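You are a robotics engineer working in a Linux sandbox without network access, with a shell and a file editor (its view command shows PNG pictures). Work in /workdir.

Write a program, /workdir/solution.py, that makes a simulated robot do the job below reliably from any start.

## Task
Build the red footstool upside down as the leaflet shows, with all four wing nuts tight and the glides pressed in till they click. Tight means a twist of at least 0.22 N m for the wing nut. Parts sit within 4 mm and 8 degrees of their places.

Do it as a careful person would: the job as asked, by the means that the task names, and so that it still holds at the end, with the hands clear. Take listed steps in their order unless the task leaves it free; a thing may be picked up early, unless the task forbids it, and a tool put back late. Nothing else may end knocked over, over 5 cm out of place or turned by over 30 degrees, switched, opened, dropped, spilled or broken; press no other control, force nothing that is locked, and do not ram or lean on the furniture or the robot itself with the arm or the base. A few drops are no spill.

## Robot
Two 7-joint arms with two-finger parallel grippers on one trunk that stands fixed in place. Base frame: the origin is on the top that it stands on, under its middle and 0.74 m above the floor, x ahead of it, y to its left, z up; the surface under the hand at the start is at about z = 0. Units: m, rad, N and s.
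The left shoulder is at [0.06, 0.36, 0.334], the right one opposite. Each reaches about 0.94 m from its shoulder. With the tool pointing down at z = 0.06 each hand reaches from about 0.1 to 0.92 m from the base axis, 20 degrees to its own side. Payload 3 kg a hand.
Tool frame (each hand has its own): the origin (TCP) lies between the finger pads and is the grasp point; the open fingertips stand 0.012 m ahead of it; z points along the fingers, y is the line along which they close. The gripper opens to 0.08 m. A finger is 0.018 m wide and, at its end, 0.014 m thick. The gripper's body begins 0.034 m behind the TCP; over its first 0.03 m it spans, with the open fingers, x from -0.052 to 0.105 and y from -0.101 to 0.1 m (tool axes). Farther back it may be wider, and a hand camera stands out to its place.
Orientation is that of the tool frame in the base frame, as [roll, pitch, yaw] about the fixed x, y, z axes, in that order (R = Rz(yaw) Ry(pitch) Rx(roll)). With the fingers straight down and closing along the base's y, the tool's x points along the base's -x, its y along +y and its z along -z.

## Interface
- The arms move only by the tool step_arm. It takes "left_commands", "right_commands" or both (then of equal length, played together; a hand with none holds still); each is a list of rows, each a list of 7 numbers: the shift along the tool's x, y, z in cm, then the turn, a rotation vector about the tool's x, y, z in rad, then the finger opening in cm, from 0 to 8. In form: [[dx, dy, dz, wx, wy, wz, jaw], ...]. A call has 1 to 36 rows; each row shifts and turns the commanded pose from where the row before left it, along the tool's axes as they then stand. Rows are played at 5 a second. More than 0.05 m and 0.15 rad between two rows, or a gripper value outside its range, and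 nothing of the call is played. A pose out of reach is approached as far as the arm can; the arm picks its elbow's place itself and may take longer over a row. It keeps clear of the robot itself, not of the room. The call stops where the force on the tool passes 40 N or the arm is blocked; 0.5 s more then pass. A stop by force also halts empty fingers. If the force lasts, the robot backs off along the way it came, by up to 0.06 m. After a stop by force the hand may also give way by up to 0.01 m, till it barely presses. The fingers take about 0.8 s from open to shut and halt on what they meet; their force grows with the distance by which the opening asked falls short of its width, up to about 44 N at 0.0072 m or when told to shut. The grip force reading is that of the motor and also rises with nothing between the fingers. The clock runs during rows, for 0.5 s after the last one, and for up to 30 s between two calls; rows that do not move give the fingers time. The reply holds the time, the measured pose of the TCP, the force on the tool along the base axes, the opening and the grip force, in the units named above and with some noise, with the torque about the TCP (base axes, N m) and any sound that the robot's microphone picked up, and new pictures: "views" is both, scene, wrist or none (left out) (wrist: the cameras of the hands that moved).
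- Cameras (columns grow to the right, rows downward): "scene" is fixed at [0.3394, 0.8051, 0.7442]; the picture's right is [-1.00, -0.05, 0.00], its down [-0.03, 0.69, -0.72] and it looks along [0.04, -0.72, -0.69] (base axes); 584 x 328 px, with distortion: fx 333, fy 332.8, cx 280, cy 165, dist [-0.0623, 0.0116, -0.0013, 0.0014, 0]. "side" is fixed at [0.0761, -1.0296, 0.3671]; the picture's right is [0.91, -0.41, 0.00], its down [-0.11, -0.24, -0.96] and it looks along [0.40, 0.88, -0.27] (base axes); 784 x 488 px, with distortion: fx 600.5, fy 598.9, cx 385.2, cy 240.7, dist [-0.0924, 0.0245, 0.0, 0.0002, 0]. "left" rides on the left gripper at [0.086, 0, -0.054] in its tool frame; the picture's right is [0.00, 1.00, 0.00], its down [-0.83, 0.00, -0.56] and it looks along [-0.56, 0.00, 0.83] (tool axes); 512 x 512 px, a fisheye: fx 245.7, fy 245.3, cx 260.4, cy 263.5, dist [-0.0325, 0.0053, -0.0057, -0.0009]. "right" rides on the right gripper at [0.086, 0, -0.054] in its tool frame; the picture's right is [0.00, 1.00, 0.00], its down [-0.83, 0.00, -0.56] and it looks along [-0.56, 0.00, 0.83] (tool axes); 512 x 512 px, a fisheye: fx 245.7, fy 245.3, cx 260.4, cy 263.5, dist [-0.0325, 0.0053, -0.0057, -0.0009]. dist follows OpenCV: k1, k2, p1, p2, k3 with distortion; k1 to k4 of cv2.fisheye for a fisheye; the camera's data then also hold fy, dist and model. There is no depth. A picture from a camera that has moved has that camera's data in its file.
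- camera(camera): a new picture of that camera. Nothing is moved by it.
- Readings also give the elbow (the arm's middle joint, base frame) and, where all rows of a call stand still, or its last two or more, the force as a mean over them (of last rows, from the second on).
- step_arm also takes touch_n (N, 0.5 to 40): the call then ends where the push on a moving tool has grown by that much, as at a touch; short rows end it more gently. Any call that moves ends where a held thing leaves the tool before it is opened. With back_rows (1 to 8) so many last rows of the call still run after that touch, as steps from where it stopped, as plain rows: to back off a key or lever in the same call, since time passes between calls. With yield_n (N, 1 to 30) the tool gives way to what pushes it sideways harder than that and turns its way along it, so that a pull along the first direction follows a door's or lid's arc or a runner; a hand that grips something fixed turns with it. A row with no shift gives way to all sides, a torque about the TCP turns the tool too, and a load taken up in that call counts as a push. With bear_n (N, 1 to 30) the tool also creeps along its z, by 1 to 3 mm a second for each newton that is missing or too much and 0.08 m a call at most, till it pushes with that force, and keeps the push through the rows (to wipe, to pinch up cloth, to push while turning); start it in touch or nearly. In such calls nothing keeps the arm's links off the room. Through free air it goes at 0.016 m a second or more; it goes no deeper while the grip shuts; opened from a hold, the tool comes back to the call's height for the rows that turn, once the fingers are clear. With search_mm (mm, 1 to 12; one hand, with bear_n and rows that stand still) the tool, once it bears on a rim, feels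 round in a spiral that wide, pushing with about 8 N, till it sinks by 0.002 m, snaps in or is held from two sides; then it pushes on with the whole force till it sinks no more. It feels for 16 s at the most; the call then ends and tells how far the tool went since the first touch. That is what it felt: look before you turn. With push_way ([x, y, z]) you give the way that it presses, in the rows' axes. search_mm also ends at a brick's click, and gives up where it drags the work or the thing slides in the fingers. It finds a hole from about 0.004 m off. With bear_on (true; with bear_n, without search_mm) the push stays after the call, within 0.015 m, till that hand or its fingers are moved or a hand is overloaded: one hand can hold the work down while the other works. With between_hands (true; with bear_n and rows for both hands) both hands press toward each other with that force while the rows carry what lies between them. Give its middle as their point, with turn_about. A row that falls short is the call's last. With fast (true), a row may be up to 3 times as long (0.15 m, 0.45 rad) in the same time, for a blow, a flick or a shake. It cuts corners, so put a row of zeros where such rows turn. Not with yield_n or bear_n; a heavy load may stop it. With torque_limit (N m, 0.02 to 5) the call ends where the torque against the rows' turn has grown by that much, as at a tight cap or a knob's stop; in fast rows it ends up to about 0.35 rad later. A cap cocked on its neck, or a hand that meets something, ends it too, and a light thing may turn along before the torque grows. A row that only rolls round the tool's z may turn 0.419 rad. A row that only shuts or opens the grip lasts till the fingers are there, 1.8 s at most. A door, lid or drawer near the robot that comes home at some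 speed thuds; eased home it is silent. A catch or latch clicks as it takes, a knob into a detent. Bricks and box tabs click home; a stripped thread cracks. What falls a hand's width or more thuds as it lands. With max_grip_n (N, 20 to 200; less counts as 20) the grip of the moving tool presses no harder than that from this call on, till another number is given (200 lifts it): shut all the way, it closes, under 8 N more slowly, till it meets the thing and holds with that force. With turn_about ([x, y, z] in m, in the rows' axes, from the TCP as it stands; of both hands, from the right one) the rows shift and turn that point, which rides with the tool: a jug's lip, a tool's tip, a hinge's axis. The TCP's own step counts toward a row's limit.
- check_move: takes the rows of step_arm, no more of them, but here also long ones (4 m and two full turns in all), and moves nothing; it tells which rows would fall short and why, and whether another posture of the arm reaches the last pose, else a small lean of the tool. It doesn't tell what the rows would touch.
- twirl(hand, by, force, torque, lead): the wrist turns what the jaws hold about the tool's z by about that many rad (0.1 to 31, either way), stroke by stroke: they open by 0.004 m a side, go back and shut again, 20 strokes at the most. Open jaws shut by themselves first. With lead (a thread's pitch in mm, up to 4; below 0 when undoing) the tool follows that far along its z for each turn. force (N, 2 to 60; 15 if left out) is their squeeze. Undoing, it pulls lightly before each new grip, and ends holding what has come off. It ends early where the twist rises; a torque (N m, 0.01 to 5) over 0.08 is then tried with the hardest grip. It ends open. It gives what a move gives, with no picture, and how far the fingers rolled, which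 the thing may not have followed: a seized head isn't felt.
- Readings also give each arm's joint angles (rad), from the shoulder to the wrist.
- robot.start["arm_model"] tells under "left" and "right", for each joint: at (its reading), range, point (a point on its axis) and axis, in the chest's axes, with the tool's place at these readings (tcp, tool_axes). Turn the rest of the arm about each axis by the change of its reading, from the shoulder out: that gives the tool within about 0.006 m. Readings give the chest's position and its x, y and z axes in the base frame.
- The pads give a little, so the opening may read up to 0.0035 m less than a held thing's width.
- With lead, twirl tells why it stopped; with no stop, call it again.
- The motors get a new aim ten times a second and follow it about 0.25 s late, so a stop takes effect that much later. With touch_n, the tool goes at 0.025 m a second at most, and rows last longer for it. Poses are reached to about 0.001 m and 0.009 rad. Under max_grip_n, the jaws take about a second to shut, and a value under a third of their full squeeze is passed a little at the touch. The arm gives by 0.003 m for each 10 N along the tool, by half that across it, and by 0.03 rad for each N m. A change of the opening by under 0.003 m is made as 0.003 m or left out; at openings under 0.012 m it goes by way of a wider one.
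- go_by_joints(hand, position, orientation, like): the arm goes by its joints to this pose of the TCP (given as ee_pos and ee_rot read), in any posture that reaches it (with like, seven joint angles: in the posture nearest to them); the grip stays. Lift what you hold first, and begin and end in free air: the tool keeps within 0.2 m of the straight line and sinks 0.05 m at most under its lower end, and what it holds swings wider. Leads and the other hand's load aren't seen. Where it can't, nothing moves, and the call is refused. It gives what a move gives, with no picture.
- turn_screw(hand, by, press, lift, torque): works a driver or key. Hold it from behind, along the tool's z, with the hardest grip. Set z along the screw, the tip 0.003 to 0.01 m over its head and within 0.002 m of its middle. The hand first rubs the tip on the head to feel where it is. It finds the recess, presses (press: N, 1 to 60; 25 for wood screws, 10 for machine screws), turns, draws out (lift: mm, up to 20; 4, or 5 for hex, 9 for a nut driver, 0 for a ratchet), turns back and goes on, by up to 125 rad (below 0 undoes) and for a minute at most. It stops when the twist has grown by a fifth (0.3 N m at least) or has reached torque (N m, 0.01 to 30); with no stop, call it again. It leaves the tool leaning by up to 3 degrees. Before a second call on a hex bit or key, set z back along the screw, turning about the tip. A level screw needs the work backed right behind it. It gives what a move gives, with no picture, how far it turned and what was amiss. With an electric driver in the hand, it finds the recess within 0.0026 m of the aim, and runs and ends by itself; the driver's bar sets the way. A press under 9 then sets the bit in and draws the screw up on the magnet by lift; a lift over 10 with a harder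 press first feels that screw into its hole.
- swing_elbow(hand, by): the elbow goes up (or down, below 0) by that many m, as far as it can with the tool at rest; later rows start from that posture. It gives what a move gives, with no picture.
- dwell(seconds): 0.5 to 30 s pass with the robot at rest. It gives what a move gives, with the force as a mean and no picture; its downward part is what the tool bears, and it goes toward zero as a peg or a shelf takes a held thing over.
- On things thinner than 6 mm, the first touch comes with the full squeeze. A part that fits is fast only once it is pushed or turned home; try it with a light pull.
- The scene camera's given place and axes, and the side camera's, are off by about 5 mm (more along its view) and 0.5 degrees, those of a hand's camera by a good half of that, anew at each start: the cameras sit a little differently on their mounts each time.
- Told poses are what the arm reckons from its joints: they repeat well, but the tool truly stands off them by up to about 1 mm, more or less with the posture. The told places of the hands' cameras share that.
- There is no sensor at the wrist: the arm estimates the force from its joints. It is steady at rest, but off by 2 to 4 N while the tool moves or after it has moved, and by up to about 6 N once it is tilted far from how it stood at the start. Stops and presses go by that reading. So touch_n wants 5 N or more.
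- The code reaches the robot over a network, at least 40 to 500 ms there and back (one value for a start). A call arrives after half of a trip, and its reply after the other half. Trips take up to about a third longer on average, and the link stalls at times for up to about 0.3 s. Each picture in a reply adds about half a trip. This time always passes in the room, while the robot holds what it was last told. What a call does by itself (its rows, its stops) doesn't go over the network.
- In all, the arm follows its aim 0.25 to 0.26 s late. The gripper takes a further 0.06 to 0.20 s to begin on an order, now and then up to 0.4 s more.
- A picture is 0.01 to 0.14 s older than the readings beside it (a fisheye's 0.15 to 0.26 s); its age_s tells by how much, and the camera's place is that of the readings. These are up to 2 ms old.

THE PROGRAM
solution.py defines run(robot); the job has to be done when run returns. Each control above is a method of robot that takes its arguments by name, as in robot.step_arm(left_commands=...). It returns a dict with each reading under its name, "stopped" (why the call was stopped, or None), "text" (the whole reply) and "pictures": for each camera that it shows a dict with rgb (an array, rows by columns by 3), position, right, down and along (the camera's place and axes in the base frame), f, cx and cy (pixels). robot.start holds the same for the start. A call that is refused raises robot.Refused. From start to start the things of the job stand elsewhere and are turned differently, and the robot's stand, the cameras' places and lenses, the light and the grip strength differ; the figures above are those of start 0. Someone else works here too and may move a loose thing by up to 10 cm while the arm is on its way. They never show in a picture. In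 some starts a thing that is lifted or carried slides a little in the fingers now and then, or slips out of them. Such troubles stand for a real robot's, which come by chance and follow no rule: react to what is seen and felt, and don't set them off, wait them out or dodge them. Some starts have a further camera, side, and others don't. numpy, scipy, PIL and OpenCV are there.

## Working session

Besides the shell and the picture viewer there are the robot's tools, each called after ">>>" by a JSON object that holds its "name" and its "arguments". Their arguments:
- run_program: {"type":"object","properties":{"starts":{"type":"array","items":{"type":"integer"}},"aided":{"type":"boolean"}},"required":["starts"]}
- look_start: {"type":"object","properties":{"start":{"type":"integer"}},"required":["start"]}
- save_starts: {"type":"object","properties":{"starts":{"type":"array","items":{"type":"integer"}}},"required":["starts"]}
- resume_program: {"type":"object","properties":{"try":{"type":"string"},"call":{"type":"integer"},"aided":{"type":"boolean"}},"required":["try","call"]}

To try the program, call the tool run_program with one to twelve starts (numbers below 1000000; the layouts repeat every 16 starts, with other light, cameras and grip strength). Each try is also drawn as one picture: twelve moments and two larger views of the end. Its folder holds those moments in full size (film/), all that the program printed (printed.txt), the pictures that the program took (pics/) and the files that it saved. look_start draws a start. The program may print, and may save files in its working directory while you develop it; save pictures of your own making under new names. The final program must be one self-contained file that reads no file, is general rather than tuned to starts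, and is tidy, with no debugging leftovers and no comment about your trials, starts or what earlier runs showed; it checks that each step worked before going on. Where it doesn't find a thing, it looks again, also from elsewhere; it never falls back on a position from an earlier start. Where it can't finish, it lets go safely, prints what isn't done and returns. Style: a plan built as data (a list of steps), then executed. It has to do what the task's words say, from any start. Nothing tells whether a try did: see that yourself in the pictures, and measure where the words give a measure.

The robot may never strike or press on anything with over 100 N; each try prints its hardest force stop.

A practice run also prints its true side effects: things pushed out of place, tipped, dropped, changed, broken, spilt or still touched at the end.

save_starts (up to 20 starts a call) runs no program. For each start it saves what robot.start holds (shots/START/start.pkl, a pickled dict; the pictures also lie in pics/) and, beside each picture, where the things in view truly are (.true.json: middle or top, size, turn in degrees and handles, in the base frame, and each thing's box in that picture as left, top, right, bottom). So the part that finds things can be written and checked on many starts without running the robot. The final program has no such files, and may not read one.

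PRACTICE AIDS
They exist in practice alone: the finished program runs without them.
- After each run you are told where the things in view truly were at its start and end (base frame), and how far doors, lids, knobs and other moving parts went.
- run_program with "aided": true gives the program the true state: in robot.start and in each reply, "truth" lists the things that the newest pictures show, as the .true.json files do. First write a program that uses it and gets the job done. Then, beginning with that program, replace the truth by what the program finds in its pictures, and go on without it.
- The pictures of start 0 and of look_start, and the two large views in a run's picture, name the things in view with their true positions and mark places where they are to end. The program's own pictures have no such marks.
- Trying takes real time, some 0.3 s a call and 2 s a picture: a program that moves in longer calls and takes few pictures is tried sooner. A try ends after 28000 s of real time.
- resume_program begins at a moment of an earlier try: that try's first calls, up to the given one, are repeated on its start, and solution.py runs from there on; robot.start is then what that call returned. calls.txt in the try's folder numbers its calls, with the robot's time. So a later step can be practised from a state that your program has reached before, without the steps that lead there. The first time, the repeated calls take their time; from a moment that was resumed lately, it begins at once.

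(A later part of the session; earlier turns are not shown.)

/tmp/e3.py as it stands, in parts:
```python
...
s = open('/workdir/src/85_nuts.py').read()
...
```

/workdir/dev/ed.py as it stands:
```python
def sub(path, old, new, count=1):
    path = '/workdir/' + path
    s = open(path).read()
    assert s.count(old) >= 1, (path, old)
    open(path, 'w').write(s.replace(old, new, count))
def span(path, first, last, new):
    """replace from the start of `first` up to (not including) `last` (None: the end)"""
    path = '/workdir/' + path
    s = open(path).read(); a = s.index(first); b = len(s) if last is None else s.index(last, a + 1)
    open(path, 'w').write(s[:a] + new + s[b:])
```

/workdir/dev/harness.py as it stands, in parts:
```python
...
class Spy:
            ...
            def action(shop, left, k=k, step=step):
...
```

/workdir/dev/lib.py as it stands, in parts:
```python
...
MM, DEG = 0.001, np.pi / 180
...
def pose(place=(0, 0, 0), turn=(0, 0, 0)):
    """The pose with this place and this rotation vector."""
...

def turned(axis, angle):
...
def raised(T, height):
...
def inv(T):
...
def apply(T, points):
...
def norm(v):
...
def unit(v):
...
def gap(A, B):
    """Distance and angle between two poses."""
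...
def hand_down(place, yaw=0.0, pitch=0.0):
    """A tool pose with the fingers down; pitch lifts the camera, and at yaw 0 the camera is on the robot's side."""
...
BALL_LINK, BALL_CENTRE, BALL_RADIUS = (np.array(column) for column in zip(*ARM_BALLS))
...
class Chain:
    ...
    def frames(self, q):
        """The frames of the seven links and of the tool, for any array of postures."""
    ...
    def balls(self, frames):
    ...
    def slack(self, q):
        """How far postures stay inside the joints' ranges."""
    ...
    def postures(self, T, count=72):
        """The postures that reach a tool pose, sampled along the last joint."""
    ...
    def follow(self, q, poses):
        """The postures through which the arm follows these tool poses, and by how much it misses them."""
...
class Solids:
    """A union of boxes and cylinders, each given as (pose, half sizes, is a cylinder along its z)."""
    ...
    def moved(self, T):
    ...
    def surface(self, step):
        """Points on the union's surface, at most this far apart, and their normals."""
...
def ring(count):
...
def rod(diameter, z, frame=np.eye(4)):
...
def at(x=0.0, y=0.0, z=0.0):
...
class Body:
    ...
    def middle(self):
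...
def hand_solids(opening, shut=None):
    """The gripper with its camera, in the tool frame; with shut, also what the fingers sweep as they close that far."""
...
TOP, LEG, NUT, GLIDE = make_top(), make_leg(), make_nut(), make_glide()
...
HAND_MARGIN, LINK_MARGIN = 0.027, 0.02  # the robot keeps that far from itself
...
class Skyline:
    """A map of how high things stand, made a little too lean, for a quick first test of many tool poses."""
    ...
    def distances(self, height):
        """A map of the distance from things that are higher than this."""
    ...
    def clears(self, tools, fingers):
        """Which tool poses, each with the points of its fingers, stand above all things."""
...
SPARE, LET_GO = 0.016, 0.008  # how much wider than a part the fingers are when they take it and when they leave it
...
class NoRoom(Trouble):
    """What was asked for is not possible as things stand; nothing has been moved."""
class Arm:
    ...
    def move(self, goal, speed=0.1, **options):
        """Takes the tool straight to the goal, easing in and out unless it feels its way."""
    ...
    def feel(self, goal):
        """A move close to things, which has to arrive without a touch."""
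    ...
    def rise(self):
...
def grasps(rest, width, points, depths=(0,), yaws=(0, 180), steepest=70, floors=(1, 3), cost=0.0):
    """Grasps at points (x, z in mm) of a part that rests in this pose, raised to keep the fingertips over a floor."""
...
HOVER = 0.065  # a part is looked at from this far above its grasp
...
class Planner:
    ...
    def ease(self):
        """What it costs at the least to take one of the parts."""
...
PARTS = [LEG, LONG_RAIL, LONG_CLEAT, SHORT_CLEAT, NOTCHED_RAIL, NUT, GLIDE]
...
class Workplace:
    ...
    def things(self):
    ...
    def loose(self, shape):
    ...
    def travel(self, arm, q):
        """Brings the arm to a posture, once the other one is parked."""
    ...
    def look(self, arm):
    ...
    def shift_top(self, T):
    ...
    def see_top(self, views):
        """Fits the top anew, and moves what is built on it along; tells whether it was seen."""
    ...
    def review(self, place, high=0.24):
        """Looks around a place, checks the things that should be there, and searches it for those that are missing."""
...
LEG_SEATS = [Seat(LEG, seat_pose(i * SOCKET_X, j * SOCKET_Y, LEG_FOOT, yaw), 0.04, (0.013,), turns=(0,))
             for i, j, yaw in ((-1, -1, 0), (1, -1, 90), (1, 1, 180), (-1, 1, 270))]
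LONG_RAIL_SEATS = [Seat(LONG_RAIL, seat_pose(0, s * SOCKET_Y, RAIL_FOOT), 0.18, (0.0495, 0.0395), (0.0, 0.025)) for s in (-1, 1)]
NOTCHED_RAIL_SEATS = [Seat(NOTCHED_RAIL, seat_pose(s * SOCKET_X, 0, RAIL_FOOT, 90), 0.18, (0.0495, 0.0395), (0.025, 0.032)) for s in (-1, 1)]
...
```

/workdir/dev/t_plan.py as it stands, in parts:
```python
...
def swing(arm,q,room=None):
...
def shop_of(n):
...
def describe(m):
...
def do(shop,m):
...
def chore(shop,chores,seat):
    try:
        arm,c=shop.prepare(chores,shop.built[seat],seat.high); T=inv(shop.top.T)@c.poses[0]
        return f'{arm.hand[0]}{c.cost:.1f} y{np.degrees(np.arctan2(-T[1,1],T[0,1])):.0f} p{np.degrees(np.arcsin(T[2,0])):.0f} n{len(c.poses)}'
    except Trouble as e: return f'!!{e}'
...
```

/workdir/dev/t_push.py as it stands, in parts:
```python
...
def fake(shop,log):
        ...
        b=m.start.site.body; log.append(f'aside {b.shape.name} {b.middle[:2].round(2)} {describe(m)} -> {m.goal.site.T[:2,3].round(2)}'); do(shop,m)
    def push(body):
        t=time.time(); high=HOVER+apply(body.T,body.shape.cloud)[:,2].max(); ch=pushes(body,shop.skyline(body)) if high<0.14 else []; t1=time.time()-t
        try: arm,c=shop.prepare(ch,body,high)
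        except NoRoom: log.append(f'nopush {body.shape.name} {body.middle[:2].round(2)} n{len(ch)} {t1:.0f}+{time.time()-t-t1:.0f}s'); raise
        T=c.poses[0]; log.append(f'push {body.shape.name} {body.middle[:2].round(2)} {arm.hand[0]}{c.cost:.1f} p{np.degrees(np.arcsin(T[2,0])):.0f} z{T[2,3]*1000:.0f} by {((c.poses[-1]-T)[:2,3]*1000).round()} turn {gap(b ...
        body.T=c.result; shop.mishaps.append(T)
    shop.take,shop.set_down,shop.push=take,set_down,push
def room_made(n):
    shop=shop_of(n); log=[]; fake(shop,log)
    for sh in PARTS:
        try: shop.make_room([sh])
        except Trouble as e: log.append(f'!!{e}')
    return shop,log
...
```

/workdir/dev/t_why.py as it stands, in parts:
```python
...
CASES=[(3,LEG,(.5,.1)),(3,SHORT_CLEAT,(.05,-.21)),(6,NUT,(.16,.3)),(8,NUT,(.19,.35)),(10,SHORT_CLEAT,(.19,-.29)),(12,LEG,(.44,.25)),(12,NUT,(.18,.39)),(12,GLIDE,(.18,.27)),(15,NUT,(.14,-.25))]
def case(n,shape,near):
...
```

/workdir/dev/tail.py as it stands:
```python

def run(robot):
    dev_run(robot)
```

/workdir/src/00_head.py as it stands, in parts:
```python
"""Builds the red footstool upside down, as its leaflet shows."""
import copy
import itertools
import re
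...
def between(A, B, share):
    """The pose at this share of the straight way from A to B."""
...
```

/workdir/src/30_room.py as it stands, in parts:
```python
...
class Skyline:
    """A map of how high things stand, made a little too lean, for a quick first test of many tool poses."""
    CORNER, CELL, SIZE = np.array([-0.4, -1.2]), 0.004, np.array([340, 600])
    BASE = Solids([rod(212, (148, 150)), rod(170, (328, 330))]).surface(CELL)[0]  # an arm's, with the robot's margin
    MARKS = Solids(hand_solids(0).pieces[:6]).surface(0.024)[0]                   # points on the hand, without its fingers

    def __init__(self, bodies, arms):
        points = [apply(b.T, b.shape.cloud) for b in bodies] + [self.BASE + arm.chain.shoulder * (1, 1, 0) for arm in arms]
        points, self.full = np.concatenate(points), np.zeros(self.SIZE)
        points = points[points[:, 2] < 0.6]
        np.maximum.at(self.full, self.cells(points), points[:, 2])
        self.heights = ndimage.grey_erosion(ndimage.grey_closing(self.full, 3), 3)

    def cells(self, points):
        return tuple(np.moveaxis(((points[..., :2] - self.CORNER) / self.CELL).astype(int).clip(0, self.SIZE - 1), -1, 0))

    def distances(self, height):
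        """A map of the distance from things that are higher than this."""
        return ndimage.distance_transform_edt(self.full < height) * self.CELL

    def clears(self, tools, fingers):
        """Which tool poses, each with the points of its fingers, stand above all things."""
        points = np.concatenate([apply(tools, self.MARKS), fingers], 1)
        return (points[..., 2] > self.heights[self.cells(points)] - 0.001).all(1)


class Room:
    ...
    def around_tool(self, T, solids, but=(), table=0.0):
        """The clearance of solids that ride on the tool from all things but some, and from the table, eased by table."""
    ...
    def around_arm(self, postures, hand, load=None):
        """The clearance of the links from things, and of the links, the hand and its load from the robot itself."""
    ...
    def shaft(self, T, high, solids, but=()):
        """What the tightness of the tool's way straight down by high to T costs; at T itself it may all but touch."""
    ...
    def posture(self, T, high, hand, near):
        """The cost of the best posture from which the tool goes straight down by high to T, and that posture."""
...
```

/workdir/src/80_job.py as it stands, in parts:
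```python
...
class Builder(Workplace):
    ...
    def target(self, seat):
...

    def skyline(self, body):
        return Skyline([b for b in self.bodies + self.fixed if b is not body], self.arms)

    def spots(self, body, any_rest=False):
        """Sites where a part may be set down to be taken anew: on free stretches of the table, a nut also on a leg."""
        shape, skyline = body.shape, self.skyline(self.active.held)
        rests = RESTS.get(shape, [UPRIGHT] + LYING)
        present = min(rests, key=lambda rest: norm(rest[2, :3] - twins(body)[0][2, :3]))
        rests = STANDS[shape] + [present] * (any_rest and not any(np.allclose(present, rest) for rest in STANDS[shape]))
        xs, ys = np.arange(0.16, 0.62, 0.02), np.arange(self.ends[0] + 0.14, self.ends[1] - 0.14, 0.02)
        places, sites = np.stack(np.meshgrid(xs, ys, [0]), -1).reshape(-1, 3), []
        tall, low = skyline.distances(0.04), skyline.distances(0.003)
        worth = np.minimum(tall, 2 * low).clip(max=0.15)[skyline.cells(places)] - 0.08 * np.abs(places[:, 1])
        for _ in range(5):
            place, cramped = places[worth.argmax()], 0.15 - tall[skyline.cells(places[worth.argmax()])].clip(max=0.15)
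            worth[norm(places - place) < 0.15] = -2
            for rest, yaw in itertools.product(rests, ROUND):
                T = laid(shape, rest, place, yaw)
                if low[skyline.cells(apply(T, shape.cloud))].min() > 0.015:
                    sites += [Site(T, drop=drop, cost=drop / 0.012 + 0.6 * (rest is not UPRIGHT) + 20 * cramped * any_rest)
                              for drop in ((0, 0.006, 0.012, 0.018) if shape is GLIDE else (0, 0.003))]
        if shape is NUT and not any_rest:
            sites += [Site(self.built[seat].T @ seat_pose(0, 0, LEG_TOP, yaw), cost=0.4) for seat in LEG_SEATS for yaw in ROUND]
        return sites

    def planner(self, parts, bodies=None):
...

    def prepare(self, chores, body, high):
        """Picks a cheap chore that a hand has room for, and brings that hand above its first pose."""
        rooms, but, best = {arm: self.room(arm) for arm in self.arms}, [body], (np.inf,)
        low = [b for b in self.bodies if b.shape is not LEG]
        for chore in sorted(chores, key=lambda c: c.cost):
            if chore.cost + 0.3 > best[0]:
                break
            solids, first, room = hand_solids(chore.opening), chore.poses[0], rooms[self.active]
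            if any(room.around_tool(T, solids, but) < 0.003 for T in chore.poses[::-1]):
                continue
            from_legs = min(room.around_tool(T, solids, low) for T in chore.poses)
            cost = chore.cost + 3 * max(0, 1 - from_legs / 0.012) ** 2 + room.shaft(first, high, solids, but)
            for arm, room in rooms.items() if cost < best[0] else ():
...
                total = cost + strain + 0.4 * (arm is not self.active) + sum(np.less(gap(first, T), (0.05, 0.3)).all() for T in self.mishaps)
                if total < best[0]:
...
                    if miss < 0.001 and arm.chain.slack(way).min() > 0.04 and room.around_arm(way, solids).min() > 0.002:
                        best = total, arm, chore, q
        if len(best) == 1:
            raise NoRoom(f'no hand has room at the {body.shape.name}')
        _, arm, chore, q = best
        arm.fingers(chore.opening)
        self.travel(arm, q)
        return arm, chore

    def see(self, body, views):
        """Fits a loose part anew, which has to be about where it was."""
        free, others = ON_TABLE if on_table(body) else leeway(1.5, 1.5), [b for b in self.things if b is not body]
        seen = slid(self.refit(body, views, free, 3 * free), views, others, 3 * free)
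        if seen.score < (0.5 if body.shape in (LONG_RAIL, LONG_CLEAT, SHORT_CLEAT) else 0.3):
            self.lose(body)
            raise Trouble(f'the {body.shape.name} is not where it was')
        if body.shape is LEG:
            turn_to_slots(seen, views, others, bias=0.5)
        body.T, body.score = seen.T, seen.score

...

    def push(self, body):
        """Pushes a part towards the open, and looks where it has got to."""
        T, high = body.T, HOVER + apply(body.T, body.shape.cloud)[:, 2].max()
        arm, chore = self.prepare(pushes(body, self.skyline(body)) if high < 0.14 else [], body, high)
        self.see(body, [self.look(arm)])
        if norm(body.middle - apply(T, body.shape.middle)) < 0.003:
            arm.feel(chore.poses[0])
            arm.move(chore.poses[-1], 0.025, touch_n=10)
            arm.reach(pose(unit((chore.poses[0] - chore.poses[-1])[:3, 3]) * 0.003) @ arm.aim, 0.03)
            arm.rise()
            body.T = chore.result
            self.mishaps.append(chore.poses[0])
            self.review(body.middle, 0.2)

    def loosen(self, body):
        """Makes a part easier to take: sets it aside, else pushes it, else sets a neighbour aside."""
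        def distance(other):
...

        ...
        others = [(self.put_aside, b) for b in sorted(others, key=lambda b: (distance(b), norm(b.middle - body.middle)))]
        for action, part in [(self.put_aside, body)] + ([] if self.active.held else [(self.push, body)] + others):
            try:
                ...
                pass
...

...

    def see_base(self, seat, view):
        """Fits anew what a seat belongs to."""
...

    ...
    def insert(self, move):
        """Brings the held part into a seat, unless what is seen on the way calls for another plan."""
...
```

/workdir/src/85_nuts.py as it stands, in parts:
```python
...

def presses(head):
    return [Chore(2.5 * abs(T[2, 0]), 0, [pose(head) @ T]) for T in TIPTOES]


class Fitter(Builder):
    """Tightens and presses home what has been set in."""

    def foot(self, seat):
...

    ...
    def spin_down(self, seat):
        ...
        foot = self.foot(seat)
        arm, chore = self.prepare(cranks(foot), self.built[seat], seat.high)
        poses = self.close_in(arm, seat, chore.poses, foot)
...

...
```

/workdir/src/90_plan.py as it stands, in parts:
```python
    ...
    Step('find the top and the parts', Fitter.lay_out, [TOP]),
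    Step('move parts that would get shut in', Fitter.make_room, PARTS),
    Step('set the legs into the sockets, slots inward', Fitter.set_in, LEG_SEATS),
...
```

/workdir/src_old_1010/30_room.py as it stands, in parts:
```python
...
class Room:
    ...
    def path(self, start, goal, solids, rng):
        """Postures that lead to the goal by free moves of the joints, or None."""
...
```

```bash
cd /workdir/dev && cat > ../src/78_push.py <<'EOF'


# ---------------------------------------------------------------- tugs and pushes that free a part which is shut in

class Chore(NamedTuple):
    """A way to work on a part without lifting it: its cost, the fingers' opening, the tool's poses, and where it leaves the part."""
    cost: float
    opening: float
    poses: list
    result: np.ndarray = None


LEANS = np.array([hand_down((0, 0, 0), yaw * DEG, pitch * DEG) @ turned(X, roll * DEG) @ at(z=-10) for yaw in range(0, 360, 15)
                  for pitch in (0, 15, -15, 25, -25, 33, -33, 45) for roll in (0, 12, -12, 24, -24)])
LEAN_COSTS = np.abs(LEANS[:, 2, :2]) @ (1.5, 4)
FINGERS = Solids(hand_solids(0).pieces[6:]).surface(0.012)[0]
FLOORS = 0.0035, 0.013, 0.026  # how high the fingertips may stay over the table


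class Nook:
    """The surroundings of a part that is shut in, and the ways to slide it out over the table."""

    def __init__(self, body, bodies, arms):
        self.body, self.cloud = body, apply(body.T, body.shape.cloud)
        self.before, self.after = Skyline(bodies, arms), Skyline([b for b in bodies if b is not body], arms)
        self.tall, self.centre = self.after.distances(0.04).clip(max=0.12), body.middle * (1, 1, 0)
        self.axis = unit(np.linalg.svd((self.cloud - body.middle) * (1, 1, 0), False)[2][0])
        self.ways = apply(turned(Z, np.arctan2(self.axis[1], self.axis[0])), ring(24))
        self.room, self.clash = self.judge(np.eye(4))

    def judge(self, shift):
        """How much room the part has once it is shifted so, and what share of it runs into things."""
        points = apply(shift, self.cloud)
        cells = self.after.cells(points)
        room = self.tall[cells].mean() + self.tall[cells].max() + 0.3 * min(points[:, 0].mean(), 0.25)
        return room, (self.after.heights[cells] > 0.003).mean()

    def slides(self, point, way, swing):
        """The useful slides of a point along a way, the part turning by swing for each m: cost, shift and result of each."""
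        for length in (0.03, 0.06, 0.1, 0.15):
            shifts = [pose(point + way * s, Z * swing * s) @ pose(-point) for s in np.arange(length, 0, -0.02)]
            rooms, clashes = np.array([self.judge(shift) for shift in shifts]).T
            if rooms[0] > self.room + 0.008 and abs(swing * length) < 0.7 and clashes.max() < self.clash + 0.15:
                cost = 30 * (0.3 + self.room - rooms[0]) + 30 * max(0, clashes.max() - self.clash) + 8 * length
                yield cost, way * length, shifts[0] @ self.body.T

    def stances(self, places, openings, floor):
        """Each lean with the pads over its place and the fingertips at this height: the tool's poses and the fingers' points."""
        fingers = apply(LEANS, FINGERS) + np.sign(FINGERS[:, 1:2]) * (LEANS[:, :3, 1] * openings[:, None] / 2)[:, None]
        tools, places = LEANS.copy(), places * (1, 1, 0) + np.outer(floor - fingers[..., 2].min(1), Z)
        tools[:, :3, 3] += places
        return tools, fingers + places[:, None]

    def chores(self, tools, fingers, openings, costs, slides):
        """The chores for those stances that have room all along one of the slides."""
        fine = np.flatnonzero(costs < np.inf)
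        fine = fine[self.before.clears(tools[fine], fingers[fine])]
        for cost, shift, result in slides if len(fine) else ():
            shifts, left = np.linspace(0 * shift, shift, int(norm(shift) / 0.03) + 2), fine
            for step in shifts[1:]:
                left = left[self.after.clears(pose(step) @ tools[left], fingers[left] + step)]
            for k in sorted(left, key=lambda k: costs[k])[:12]:
                yield Chore(cost + costs[k], openings[k], [pose(step) @ tools[k] for step in shifts], result)

    def tugs(self):
        """Pinches the part somewhere along its length, if need be with a corner of the pads, and draws it away."""
        slides = sorted((slide for way in self.ways for slide in self.slides(self.centre, way, 0)), key=lambda s: s[0])[:25]
        half = max(0, np.abs((self.cloud - self.centre) @ self.axis).max() - 0.02)
        for out, x, floor in itertools.product(np.linspace(-1, 1, int(half / 0.012) + 1) * (half + 0.012 * (half > 0)), (0, 0.007, -0.007), FLOORS):
            point = self.centre + self.axis * out
            near = self.cloud[norm((self.cloud - point)[:, :2]) < 0.045]
            local = apply(inv(LEANS), near - point * (1, 1, 0) - Z * (floor + 0.005))
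            openings = 2 * np.where(np.abs(local[..., 0] - x) < 0.014, np.abs(local[..., 1]), 0).max(1) + 0.008
            tools, fingers = self.stances(point - x * LEANS[:, :3, 0], openings, floor)
            depth = near[norm((near - point)[:, :2]) < 0.012, 2].max() - apply(tools, np.array([[x, 0, 0.01]]))[:, 0, 2]
            costs = np.where((depth > 0.003) & (openings < 0.07), LEAN_COSTS + 100 * abs(x) + 30 * (floor + openings), np.inf)
            yield from self.chores(tools, fingers, openings, costs, slides)

    def pushes(self):
        """Pushes the part from behind with the shut fingertips."""
        shut, height = np.zeros(len(LEANS)), self.cloud[:, 2].max()
        for way, floor in itertools.product(self.ways[::6 if self.body.shape.radius > 0.03 else 2], FLOORS):
            across, high = np.cross(Z, way), self.cloud[self.cloud[:, 2] > floor + 0.005] - self.centre
            half = max(0, np.abs(high @ across).max(initial=0) - 0.025)
            for aside in np.linspace(-1, 1, 2 * int(half / 0.025) + 1) * (half + 0.017 * (half > 0)) if len(high) else ():
                band, wide = ((high[np.abs(high @ across - aside) < width] @ way).min(initial=1) for width in (0.005, 0.018))
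                lever = across * aside + way * band
                slides = list(self.slides(self.centre + lever, way, -aside / (lever @ lever + self.body.shape.radius ** 2 / 3)))
                if slides and band < 1:
                    fingers = self.stances(np.zeros(3), shut, floor)[1]
                    lead = np.where(fingers[..., 2] < height + 0.003, fingers @ way, 0).max(1) + 0.003 + band - wide
                    tools, fingers = self.stances(self.centre + lever - np.outer(lead, way), shut, floor)
                    slides = [(cost, shift + way * (0.003 + band - wide), result) for cost, shift, result in slides]
                    yield from self.chores(tools, fingers, shut, LEAN_COSTS + 30 * floor + 3, slides)
EOF
cat > /tmp/e4.py <<'EOF'
from ed import *
span('src/85_nuts.py', "def presses(", "class Fitter", '''def presses(head):
    """Poses in which the lowest edge of the shut fingertips lies on a point."""
    return [Chore(abs(pitch) / 25, 0, [hand_down(head, yaw * DEG, pitch * DEG) @ at(7 * np.sign(pitch), 0, -12)])
            for yaw in range(0, 360, 15) for pitch in (0, 15, -15, 30, -30, 45)]


''')
span('src/80_job.py', "    def skyline(", "    def spots(", "")
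sub('src/80_job.py', "body.shape, self.skyline(self.active.held)", "body.shape, Skyline([b for b in self.bodies + self.fixed if b is not self.active.held], self.arms)")
span('src/80_job.py', "    def push(self", "    def loosen(", '''    def slide_out(self, body):
        """Tugs or pushes a part over the table towards the open, and looks where it has got to."""
        nook, T = Nook(body, self.bodies + self.fixed, self.arms), body.T
        height = nook.cloud[:, 2].max()
        arm, chore = self.prepare([*nook.tugs(), *nook.pushes()] if height < 0.1 else [], body, HOVER + height)
        self.see(body, [self.look(arm)])
        if norm(apply(body.T @ inv(T), nook.cloud) - nook.cloud).max() < 0.003:
            arm.feel(chore.poses[0])
            arm.fingers(0, 20)
            arm.move(raised(chore.poses[-1], 0.001), 0.025, touch_n=12)
            arm.fingers(chore.opening and chore.opening + 0.004)
            arm.rise()
            body.T = chore.result
            self.mishaps.append(chore.poses[0])
            self.review(body.middle, 0.2)

''')
sub('src/80_job.py', "sets it aside, else pushes it, else", "sets it aside, else slides it out, else")
sub('src/80_job.py', "[(self.push, body)]", "[(self.slide_out, body)]")
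span('dev/t_push.py', "    def push(body)", "def room_made", '''    def push(body):
        t=time.time(); nook=Nook(body,shop.bodies+shop.fixed,shop.arms); h=nook.cloud[:,2].max(); a,b=list(nook.tugs()),list(nook.pushes()); t1=time.time()-t
        try: arm,c=shop.prepare(a+b if h<0.1 else [],body,HOVER+h)
        except NoRoom: log.append(f'nopush {body.shape.name} {body.middle[:2].round(2)} n{len(a)},{len(b)} {t1:.0f}+{time.time()-t-t1:.0f}s'); raise
        T=c.poses[0]; log.append(f'slide {body.shape.name} {body.middle[:2].round(2)} {arm.hand[0]}{c.cost:.1f} w{c.opening*1000:.0f} p{np.degrees(np.arcsin(T[2,0])):.0f} r{np.degrees(np.arcsin(T[2,1])):.0f} at {(apply(inv(body.T),apply(T,Z*0.01))*1000).round()} by {((c.poses[-1]-T)[:2,3]*1000).round()} turn {gap(body.T,c.result)[1]/DEG:.0f} n{len(a)},{len(b)} {t1:.0f}+{time.time()-t-t1:.0f}s')
        body.T=c.result; shop.mishaps.append(T)
    shop.take,shop.set_down,shop.slide_out=take,set_down,push
''')
EOF
PYTHONPATH=. python3 /tmp/e4.py; cd .. && ./build.sh dev/tail.py; cd dev; export OMP_NUM_THREADS=1; (timeout 560 python3 t_push.py 3 6 8 > /tmp/a.txt 2>&1 & timeout 560 python3 t_push.py 10 12 15 > /tmp/b.txt 2>&1; wait; cat /tmp/a.txt /tmp/b.txt)
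```

```text
3 29s slide leg [0.5  0.02] l12.3 w67 p-0 r-12 at [-11.   3.  -1.] by [26. 15.] turn 0 n489,181 6+5s
    slide short cleat [ 0.05 -0.21] l12.2 w0 p-25 r0 at [-102.    0.    9.] by [-61.  15.] turn 0 n0,114 2+3s
6 18s slide short cleat [ 0.22 -0.39] r11.7 w0 p-15 r0 at [ 75. -26.   8.] by [33. -5.] turn 16 n0,139 2+4s
    slide wing nut [0.16 0.3 ] r8.2 w36 p-33 r0 at [ 4.  4. 10.] by [ 53. -28.] turn 0 n34,31 2+2s
8 20s slide wing nut [0.19 0.35] r8.7 w45 p-25 r0 at [-0.  0. 19.] by [ 39. -45.] turn 0 n219,117 1+3s
10 16s nopush short cleat [ 0.19 -0.29] n0,0 2+0s
    aside notched rail [ 0.24 -0.41] r4.8 x-40 z30 p60 SPOT tilt90 z59 -> [0.33 0.32]
    nopush short cleat [ 0.19 -0.29] n0,6 2+0s
    aside wing nut [ 0.1  -0.22] l2.5 x0 z15 p-20 SPOT tilt0 z0 -> [0.6 0.5]
    nopush short cleat [ 0.19 -0.29] n0,6 2+0s
    !!the short cleat is out of reach
12 34s slide leg [0.44 0.16] l12.3 w63 p25 r-11 at [ 1. 14.  6.] by [ 3. 30.] turn 0 n360,35 5+3s
    nopush wing nut [0.18 0.39] n68,29 1+2s
    !!the wing nut is out of reach
    nopush glide [0.18 0.27] n0,0 1+0s
    aside glide [0.07 0.15] r1.5 x0 z24 p-0 SPOT tilt0 z0 -> [ 0.6 -0.4]
    !!the right arm finds no free path
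15 48s nopush wing nut [ 0.14 -0.25] n0,0 1+0s
    aside short cleat [ 0.19 -0.43] r4.7 x65 z15 p-20 SPOT tilt0 z0 -> [0.52 0.34]
    nopush wing nut [ 0.14 -0.25] n0,0 1+0s
    aside wing nut [ 0.07 -0.06] l4.5 x0 z16 p40 SPOT tilt0 z0 -> [0.6  0.52]
    nopush wing nut [ 0.14 -0.25] n0,0 1+0s
    aside glide [ 0.04 -0.08] l1.3 x0 z26 p-20 SPOT tilt0 z0 -> [0.46 0.46]
    nopush wing nut [ 0.14 -0.25] n0,0 1+0s
    !!the wing nut is out of reach
    aside glide [0.13 0.01] l0.9 x0 z24 p-0 SPOT tilt0 z0 -> [0.5  0.54]
```

```bash
cd /workdir/dev && cat > /tmp/e5.py <<'EOF'
from ed import *
sub('src/30_room.py', "rod(212, (148, 150))", "rod(204, (148, 150))")
span('src/78_push.py', "class Nook:", "    def stances(", '''class Nook:
    """The ways to free a part that is shut in by sliding some bodies over the table: the part itself, or the stool."""

    def __init__(self, part, moving, things, arms):
        self.part, self.body, others = part, moving[0], [b for b in things if b not in moving]
        self.before, self.after = Skyline(things, arms), Skyline(others, arms)
        self.taken = Skyline([b for b in others if b.shape is not TOP], []).full > 0.003
        self.cloud, self.centre = apply(self.body.T, self.body.shape.cloud), self.body.middle * (1, 1, 0)
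        self.axis = np.linalg.svd((self.cloud - self.centre) * (1, 1, 0), False)[2][0]
        self.ways = apply(turned(Z, np.arctan2(self.axis[1], self.axis[0])), ring(24))
        self.tall = self.after.distances(0.04).clip(max=0.12)
        self.room, self.clash = self.judge(np.eye(4))

    def judge(self, shift):
        """How much room the part has after this shift, and on how many cells of the map that runs into things."""
        points = apply(shift, self.cloud)
        cells, place = self.after.cells(points), apply(shift, self.centre)
        if self.body is self.part:
            room = self.tall[cells].mean() + self.tall[cells].max() + 0.3 * min(place[0], 0.25)
        else:
            gaps = TOP.solids.distance(apply(inv(shift @ self.body.T) @ self.part.T, self.part.shape.cloud)).clip(max=0.12)
            room = gaps.mean() + gaps.max() - 0.4 * norm(place - 0.38 * X)
        return room, len(np.unique(np.ravel_multi_index(cells, Skyline.SIZE)[self.taken[cells]]))

    def slides(self, point, way, swing):
        """The useful slides of a point along a way, with a turn by swing for each m: the cost, shift and result of each."""
        for length in (0.025, 0.045, 0.07, 0.1, 0.15):
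            shifts = [pose(point + way * s, Z * swing * s) @ pose(-point) for s in np.arange(length, 0, -0.02)]
            rooms, clashes = np.array([self.judge(shift) for shift in shifts]).T
            if clashes.max() > self.clash + 2 or abs(swing * length) > 0.6:
                return
            if rooms[0] > self.room + 0.01:
                yield 30 * (0.3 + self.room - rooms[0]) + 12 * length, way * length, shifts[0] @ self.body.T

''')
span('src/78_push.py', "    def tugs(", "    def pushes(", '''    def tugs(self):
        """Pinches the part somewhere along its length, if need be with a corner of the pads, and draws it away."""
        slides = sorted((slide for way in self.ways for slide in self.slides(self.centre, way, 0)), key=lambda s: s[0])[:25]
        half = np.abs((self.cloud - self.centre) @ self.axis).max() - 0.008
        for out, x, floor in itertools.product(np.linspace(-half, half, 9) if half > 0.02 else [0], (0, 0.007, -0.007), FLOORS):
            point = self.centre + self.axis * out
            near = self.cloud[norm((self.cloud - point)[:, :2]) < 0.045]
            local = apply(inv(LEANS), near - point - Z * (floor + 0.005))
            openings = 2 * np.where(np.abs(local[..., 0] - x) < 0.012, np.abs(local[..., 1]), 0).max(1) + 0.009
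            tools, fingers = self.stances(point - x * LEANS[:, :3, 0], openings, floor)
            local = apply(inv(tools), near)
            depth = np.where(np.abs(local[..., 0]) < 0.007, 0.012 - local[..., 2], 0).max(1)
            costs = LEAN_COSTS + 100 * abs(x) + 40 * openings + 300 * (0.016 - depth).clip(0)
            yield from self.chores(tools, fingers, openings, np.where((depth > 0.006) & (openings < 0.07), costs, np.inf), slides)

''')
sub('src/78_push.py', '"""Pushes the part from behind with', '"""Pushes from behind with')
sub('src/78_push.py', "FLOORS = 0.0035, 0.013, 0.026", "FLOORS = 0.0035, 0.013, 0.028")
span('src/80_job.py', "    def prepare(", "    def see(self", '''    def pick(self, chores, touched, high, bodies=None):
        """A cheap chore on the touched bodies that a hand has room for: that hand, the chore, and the posture above it."""
        rooms, best = {arm: self.room(arm, bodies) for arm in self.arms}, (np.inf,)
        low = [b for b in self.bodies if b.shape is not LEG] + touched
        for chore in sorted(chores, key=lambda c: c.cost):
            if chore.cost + 0.3 > best[0]:
                break
            solids, first, room = hand_solids(chore.opening), chore.poses[0], rooms[self.active]
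            if any(room.around_tool(T, solids, touched) < 0.003 for T in chore.poses[::-1]):
                continue
            from_legs = min(room.around_tool(T, solids, low) for T in chore.poses)
            cost = chore.cost + 3 * max(0, 1 - from_legs / 0.012) ** 2 + room.shaft(first, high, solids, touched * (chore.result is None))
            for arm, room in rooms.items() if cost < best[0] else ():
                strain, q = room.posture(first, high, solids, arm.q)
                total = cost + strain + 0.4 * (arm is not self.active) + sum(np.less(gap(first, T), (0.05, 0.3)).all() for T in self.mishaps)
                if total < best[0]:
                    way, miss = arm.chain.follow(q, [raised(first, high / 2)] + chore.poses)
                    if miss < 0.001 and arm.chain.slack(way).min() > 0.04 and room.around_arm(way, solids).min() > 0.002:
                        best = total, arm, chore, q
        if len(best) == 1:
            raise NoRoom(f'no hand has room at the {touched[0].shape.name}')
        return best[1:]

    def prepare(self, chores, touched, high):
        """Picks a chore, and brings the hand for it above its first pose."""
        arm, chore, q = self.pick(chores, touched, high)
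        arm.fingers(chore.opening)
        self.travel(arm, q)
        return arm, chore

''')
for k in range(3): sub('src/85_nuts.py', "), self.built[seat], seat.high)", "), [self.built[seat]], seat.high)")
span('src/80_job.py', "    def slide_out(", "    def see_base(", '''    def slides(self, part, moving, bodies):
        """The tugs and pushes of the moving bodies that give a part more room among these bodies."""
        nook = Nook(part, moving, bodies + self.fixed, self.arms)
        return [] if part in moving and part.middle[2] > 0.06 else [*nook.pushes(), *(nook.tugs() if part in moving else ())]

    def slide(self, part, moving):
        """Slides a part, or the stool that shuts it in, over the table, and looks where they have got to."""
        body, T = moving[0], moving[0].T
        arm, chore = self.prepare(self.slides(part, moving, self.bodies), moving, HOVER + 0.05)
        self.see(body, [self.look(arm)]) if body is part else self.see_top([self.look(arm)])
        if norm(apply(body.T, body.shape.cloud) - apply(T, body.shape.cloud)).max() < 0.003:
            arm.feel(chore.poses[0])
            arm.fingers(0, 20)
            arm.move(raised(chore.poses[-1], 0.001), 0.025, touch_n=12 if body is part else 28)
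            arm.fingers(chore.opening and chore.opening + 0.004)
            arm.rise()
            self.mishaps.append(chore.poses[0])
            if body is part:
                body.T = chore.result
            else:
                self.shift_top(chore.result)
            self.review(body.middle, 0.24)

    def clear_way(self, part, moving):
        """Sets aside the loose part that is most in the way of such a slide."""
        others = [b for shape in PARTS for b in self.loose(shape) if b is not part]
        bodies = [b for b in self.bodies if b not in others]
        chore = self.pick(self.slides(part, moving, bodies), moving, HOVER + 0.05, bodies)[1]
        swept = [hand_solids(chore.opening).moved(T) for T in chore.poses]
        swept += [moving[0].shape.solids.moved(between(moving[0].T, chore.result, share)) for share in (0.3, 0.6, 1)]
        gaps = {b: min(solids.distance(apply(b.T, b.shape.cloud[::3])).min() for solids in swept) for b in others}
        self.first_of([(self.put_aside, b) for b in sorted(others, key=gaps.get) if gaps[b] < 0.04], part)

    @staticmethod
    def first_of(ways, part):
        """Does the first of some actions, each given with its arguments, for which there is room."""
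        for action, *arguments in ways:
            with contextlib.suppress(NoRoom):
                return action(*arguments)
        raise NoRoom(f'the {part.shape.name} is out of reach')

    def loosen(self, part):
        """Takes a step towards getting a part into the open."""
        stool = [self.top, *self.built.values()]
        slides = [(action, part, moving) for moving in ([part], stool) for action in (self.slide, self.clear_way)]
        self.first_of([(self.put_aside, part)] + slides * (not self.active.held), part)

    def make_room(self, targets):
        """Moves those parts to the open that are shut in, or that the stool would shut in."""
        given_up = []
        for _ in range(16):
            bodies = [Body(seat.shape, self.target(seat)) for seat in LEG_SEATS + LONG_RAIL_SEATS + NOTCHED_RAIL_SEATS]
            bodies += [b for b in self.bodies if b.shape not in PARTS]
            parts = (b for shape in PARTS for b in self.loose(shape) if b not in given_up)
            part = self.active.held or next((b for b in parts if self.planner([b], bodies + [b]).ease() > 7), None)
            if not part:
                break
            try:
                self.loosen(part)
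            except NoRoom:
                given_up.append(part)
        return targets[0]

''')
sub('src/00_head.py', "import copy\n", "import contextlib\nimport copy\n")
sub('src/90_plan.py', "Fitter.make_room, PARTS)", "Fitter.make_room, [TOP])")
sub('dev/t_plan.py', "shop.prepare(chores,shop.built[seat],seat.high)", "shop.prepare(chores,[shop.built[seat]],seat.high)")
EOF
PYTHONPATH=. python3 /tmp/e5.py; cd .. && ./build.sh dev/tail.py; cat > dev/t_push.py <<'EOF'
import sys; sys.path.insert(0,'/workdir/dev')
from t_plan import *
def fake(shop,log):
    def take(m): return True
    def set_down(m):
        b=m.start.site.body; log.append(f'aside {b.shape.name} {b.middle[:2].round(2)} {describe(m)} -> {m.goal.site.T[:2,3].round(2)}'); do(shop,m)
    def slide(part,moving):
        t=time.time(); body=moving[0]; ch=shop.slides(part,moving,shop.bodies); t1=time.time()-t
        try: arm,c=shop.prepare(ch,moving,HOVER+0.05)
        except NoRoom: log.append(f'noslide {body.shape.name} for {part.shape.name} {part.middle[:2].round(2)} n{len(ch)} {t1:.0f}+{time.time()-t-t1:.0f}s'); raise
        T=c.poses[0]; log.append(f'slide {body.shape.name} {body.middle[:2].round(2)} {arm.hand[0]}{c.cost:.1f} w{c.opening*1000:.0f} p{np.degrees(np.arcsin(T[2,0])):.0f} r{np.degrees(np.arcsin(T[2,1])):.0f} at {(apply(inv(body.T),apply(T,Z*0.01))*1000).round()} by {((c.poses[-1]-T)[:2,3]*1000).round()} turn {gap(body.T,c.result)[1]/DEG:.0f} n{len(ch)} {t1:.0f}+{time.time()-t-t1:.0f}s')
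        if body is part: body.T=c.result
        else: shop.shift_top(c.result)
        shop.mishaps.append(T); arm.swing(arm.chain.follow(arm.q,[raised(c.poses[-1],HOVER+0.05)])[0][-1])
    shop.take,shop.set_down,shop.slide=take,set_down,slide
def room_made(shop):
    log=[]; fake(shop,log)
    for _ in range(4):
        try: shop.make_room([TOP]); break
        except Trouble as e: log.append(f'!!{e}')
    return log
if __name__=='__main__':
  for n in map(int,sys.argv[1:]):
    t=time.time(); log=room_made(shop_of(n)); print(n,f'{time.time()-t:.0f}s','\n    '.join(log),flush=True)
EOF
cd dev; export OMP_NUM_THREADS=1; (timeout 560 python3 t_push.py 3 6 8 10 > /tmp/a.txt 2>&1 & timeout 560 python3 t_push.py 12 15 > /tmp/b.txt 2>&1; wait; cat /tmp/a.txt /tmp/b.txt)
```

```text
3 63s slide leg [0.5  0.02] l11.9 w0 p-0 r0 at [-11. -24.  88.] by [52. -0.] turn 0 n1380 9+1s
    aside leg [0.54 0.01] l2.5 x-18 z44 p-95 SPOT tilt95 z27 -> [0.54 0.45]
    slide short cleat [ 0.05 -0.21] l12.5 w0 p-25 r0 at [-102.    0.    9.] by [-47.  11.] turn 0 n233 3+4s
    slide short cleat [ 0.01 -0.2 ] l13.4 w0 p-33 r0 at [-106.    0.   10.] by [-71.  17.] turn 0 n270 4+5s
6 19s slide wing nut [0.16 0.3 ] r10.2 w37 p-33 r0 at [ 4.  4. 10.] by [ 40. -21.] turn 0 n408 2+8s
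8 35s slide wing nut [0.19 0.35] r11.3 w41 p-25 r-11 at [-0.  0. 16.] by [45. -3.] turn 0 n871 2+16s
10 84s noslide short cleat for short cleat [ 0.19 -0.29] n0 4+0s
    slide top [ 0.35 -0.17] l11.1 w0 p-0 r0 at [175.   0.  30.] by [ 4. 48.] turn 0 n750 5+4s
    noslide short cleat for short cleat [ 0.19 -0.29] n6 4+0s
    aside notched rail [ 0.24 -0.41] r5.3 x-40 z30 p50 SPOT tilt0 z0 -> [0.32 0.3 ]
    slide short cleat [ 0.19 -0.29] l12.9 w0 p-25 r0 at [102.  -0.   9.] by [-5. 48.] turn 0 n26 4+1s
    slide short cleat [ 0.18 -0.25] l13.5 w0 p15 r23 at [-37.  25.  13.] by [-28.  -3.] turn 14 n49 4+4s
    slide short cleat [ 0.17 -0.25] l14.8 w43 p25 r0 at [-81.  -1.   9.] by [-2. 25.] turn 0 n24 4+1s
    noslide short cleat for short cleat [ 0.17 -0.23] n0 4+0s
    aside leg [ 0.16 -0.02] l0.6 x0 z152 p-0 SPOT tilt0 z0 -> [0.54 0.26]
    slide short cleat [ 0.17 -0.23] l15.1 w58 p25 r0 at [-81.  -3.   9.] by [-14.  21.] turn 0 n43 4+2s
12 257s slide leg [0.44 0.16] r14.1 w64 p-0 r12 at [ 1. 13.  6.] by [ 2. 25.] turn 0 n74 7+1s
    noslide wing nut for wing nut [0.18 0.39] n375 2+4s
    noslide top for wing nut [0.18 0.39] n0 1+0s
    aside long cleat [ 0.25 -0.22] l2.7 x95 z14 p-10 SPOT tilt0 z0 -> [0.56 0.54]
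    noslide wing nut for wing nut [0.18 0.39] n375 2+5s
    noslide top for wing nut [0.18 0.39] n0 1+0s
    aside leg [0.14 0.12] r0.8 x0 z152 p-0 SPOT tilt0 z0 -> [ 0.6 -0.4]
    noslide wing nut for wing nut [0.18 0.39] n375 2+5s
    noslide top for wing nut [0.18 0.39] n0 1+0s
    aside leg [0.44 0.19] r4.0 x-0 z38 p115 SPOT tilt95 z27 -> [ 0.5  -0.62]
    noslide wing nut for wing nut [0.18 0.39] n375 2+6s
    slide top [0.31 0.07] r13.0 w0 p-0 r0 at [-168. -100.   30.] by [  4. -48.] turn 6 n216 4+2s
    noslide wing nut for wing nut [0.18 0.39] n375 2+5s
    noslide top for wing nut [0.18 0.39] n0 2+0s
    aside notched rail [ 0.4  -0.12] r2.4 x-30 z41 p20 SPOT tilt0 z0 -> [ 0.26 -0.52]
    noslide wing nut for wing nut [0.18 0.39] n375 2+5s
    slide top [0.33 0.04] r13.1 w0 p-0 r0 at [-135. -133.   30.] by [47.  9.] turn 8 n252 4+5s
    noslide wing nut for wing nut [0.18 0.39] n375 2+4s
    slide top [0.35 0.03] r13.0 w0 p-0 r0 at [-168. -100.   30.] by [  2. -48.] turn 6 n72 2+1s
    noslide wing nut for wing nut [0.18 0.39] n375 1+4s
    noslide top for wing nut [0.18 0.39] n0 1+0s
15 180s noslide wing nut for wing nut [ 0.14 -0.25] n16 1+0s
    slide top [ 0.29 -0.12] l10.0 w0 p-0 r0 at [  67. -140.   30.] by [48.  1.] turn 6 n827 4+3s
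    slide wing nut [ 0.14 -0.25] l13.6 w0 p45 r-8 at [ 31. -18.  23.] by [ 28. -12.] turn 0 n254 1+3s
    noslide wing nut for wing nut [ 0.16 -0.26] n67 1+1s
    slide top [ 0.33 -0.11] r12.3 w0 p-0 r0 at [-166. -100.   30.] by [  7. -48.] turn 6 n252 2+4s
    slide wing nut [ 0.16 -0.26] l10.2 w25 p33 r-10 at [ 0. -0. 15.] by [-37.  93.] turn 0 n353 1+2s
    noslide glide for glide [ 0.46 -0.07] n2 2+0s
    slide top [ 0.35 -0.14] l9.1 w0 p-0 r0 at [-34. 123.  30.] by [-100.  -25.] turn 8 n1210 5+3s
    noslide wing nut for wing nut [ 0.07 -0.06] n19 1+0s
    slide top [ 0.26 -0.17] l8.8 w0 p-0 r0 at [ -34. -132.   30.] by [96. 38.] turn 8 n706 2+2s
    noslide glide for glide [ 0.46 -0.07] n2 1+0s
    slide top [ 0.35 -0.15] l9.4 w0 p-0 r0 at [ 34. 138.  30.] by [-100.  -25.] turn 8 n1210 3+2s
    noslide wing nut for wing nut [ 0.07 -0.06] n133 1+1s
    aside glide [ 0.04 -0.08] l3.3 x2 z27 p-30 SPOT tilt0 z0 -> [0.58 0.48]
    slide wing nut [ 0.07 -0.06] l13.7 w27 p-25 r-22 at [-0. -0. 19.] by [ -6. -24.] turn 0 n310 1+5s
    slide wing nut [ 0.07 -0.08] l11.9 w39 p-0 r-12 at [-0. -0. 12.] by [ -6. -24.] turn 0 n689 1+4s
    slide wing nut [ 0.06 -0.11] l13.5 w0 p-15 r-12 at [34. -0. 20.] by [  1. -28.] turn 0 n933 1+13s
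    slide wing nut [ 0.12 -0.16] l11.4 w25 p15 r12 at [ 0. -0. 13.] by [-25.   4.] turn 0 n396 1+2s
    slide wing nut [ 0.1  -0.16] l12.6 w0 p15 r12 at [-30.  -0.  20.] by [-28.  -3.] turn 0 n710 1+5s
```

```bash
cd /workdir/dev && cat > /tmp/w.py <<'EOF'
import sys; sys.path.insert(0,'/workdir/dev')
from t_why import *
import collections
def blame(shop,arm,room,q,hand):
    F=arm.chain.frames(q); b=arm.chain.balls(F); c={}
    mv=BALL_LINK>1
    d=room.tree.query(b[mv])[0]-BALL_RADIUS[mv]; c['thing-l%d'%BALL_LINK[mv][d.argmin()]]=d.min()
    d=b[mv,2]-BALL_RADIUS[mv]; c['table-l%d'%BALL_LINK[mv][d.argmin()]]=d.min()
    fixed=np.concatenate([room.balls,b[BALL_LINK<2]]); radii=np.concatenate([room.radii,BALL_RADIUS[BALL_LINK<2]])
    names=['ownbase']*6+['otherbase']*6+['o%d'%l for l in BALL_LINK]+['ohand']*6+['own']*7
    d=norm(b[BALL_LINK>3,None]-fixed)-BALL_RADIUS[BALL_LINK>3,None]-radii-LINK_MARGIN; c['l%d-%s'%(BALL_LINK[BALL_LINK>3][d.min(1).argmin()],names[d.min(0).argmin()])]=d.min()
    d=hand.distance(apply(inv(F[7]),fixed))-radii-HAND_MARGIN; c['hand-'+names[d.argmin()]]=d.min()
    k=min(c,key=c.get); return k,c[k]
def tell(shop,Ts,ws,bodies):
  for arm in shop.arms:
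    room=shop.room(arm,bodies); res=collections.defaultdict(list)
    for T,w in zip(Ts,ws):
        hand=hand_solids(w); qs=arm.chain.postures(T,48); qs=qs[arm.chain.slack(qs)>0.06]
        if not len(qs): res['noIK'].append(0); continue
        r=room.around_arm(qs,hand); k,v=blame(shop,arm,room,qs[r.argmax()],hand); res[k].append(round(v*1000))
    print('  ',arm.hand,{k:(len(v),max(v)) for k,v in res.items()})
if __name__=='__main__':
  for c in CASES[6],CASES[1]:
    shop,body,stays=case(*c); ch=shop.slides(body,[body],stays); print(c[0],body.shape.name,len(ch))
    seen={}
    for x in ch: seen[x.poses[0].tobytes()]=x
    ch=list(seen.values()); room=shop.room(shop.arms[0],stays)
    ok=[x for x in ch if room.around_tool(x.poses[0],hand_solids(x.opening),[body])>0.003]
    ok2=[x for x in ok if room.shaft(x.poses[0],0.115,hand_solids(x.opening),[])<9]
    print(len(ch),len(ok),len(ok2))
    tell(shop,[x.poses[0] for x in ok2],[x.opening for x in ok2],stays)
    pl=shop.planner([body],stays); idx=np.argwhere(np.isfinite(pl.first.cost[0]))
    print(' grasps',len(idx)); tell(shop,[pl.first.sites[s].T@pl.grasps[g].T for g,s in idx],[pl.grasps[g].width+SPARE for g,s in idx],stays)
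EOF
cp /tmp/w.py t_blame.py; OMP_NUM_THREADS=1 python3 t_blame.py
```

```text
12 wing nut 391
53 17 17
   left {'hand-ownbase': (12, 7), 'noIK': (4, 0), 'l4-own': (1, -48)}
   right {'hand-otherbase': (4, 3), 'noIK': (13, 0)}
 grasps 0
   left {}
   right {}
3 short cleat 233
69 57 57
   left {'hand-otherbase': (42, 29), 'thing-l5': (10, 13), 'thing-l3': (1, -5), 'thing-l4': (4, -16)}
   right {'hand-ownbase': (38, 21), 'l4-own': (7, -22), 'thing-l5': (12, 23)}
 grasps 16
   left {'hand-otherbase': (16, -42)}
   right {'hand-ownbase': (16, -42)}
```

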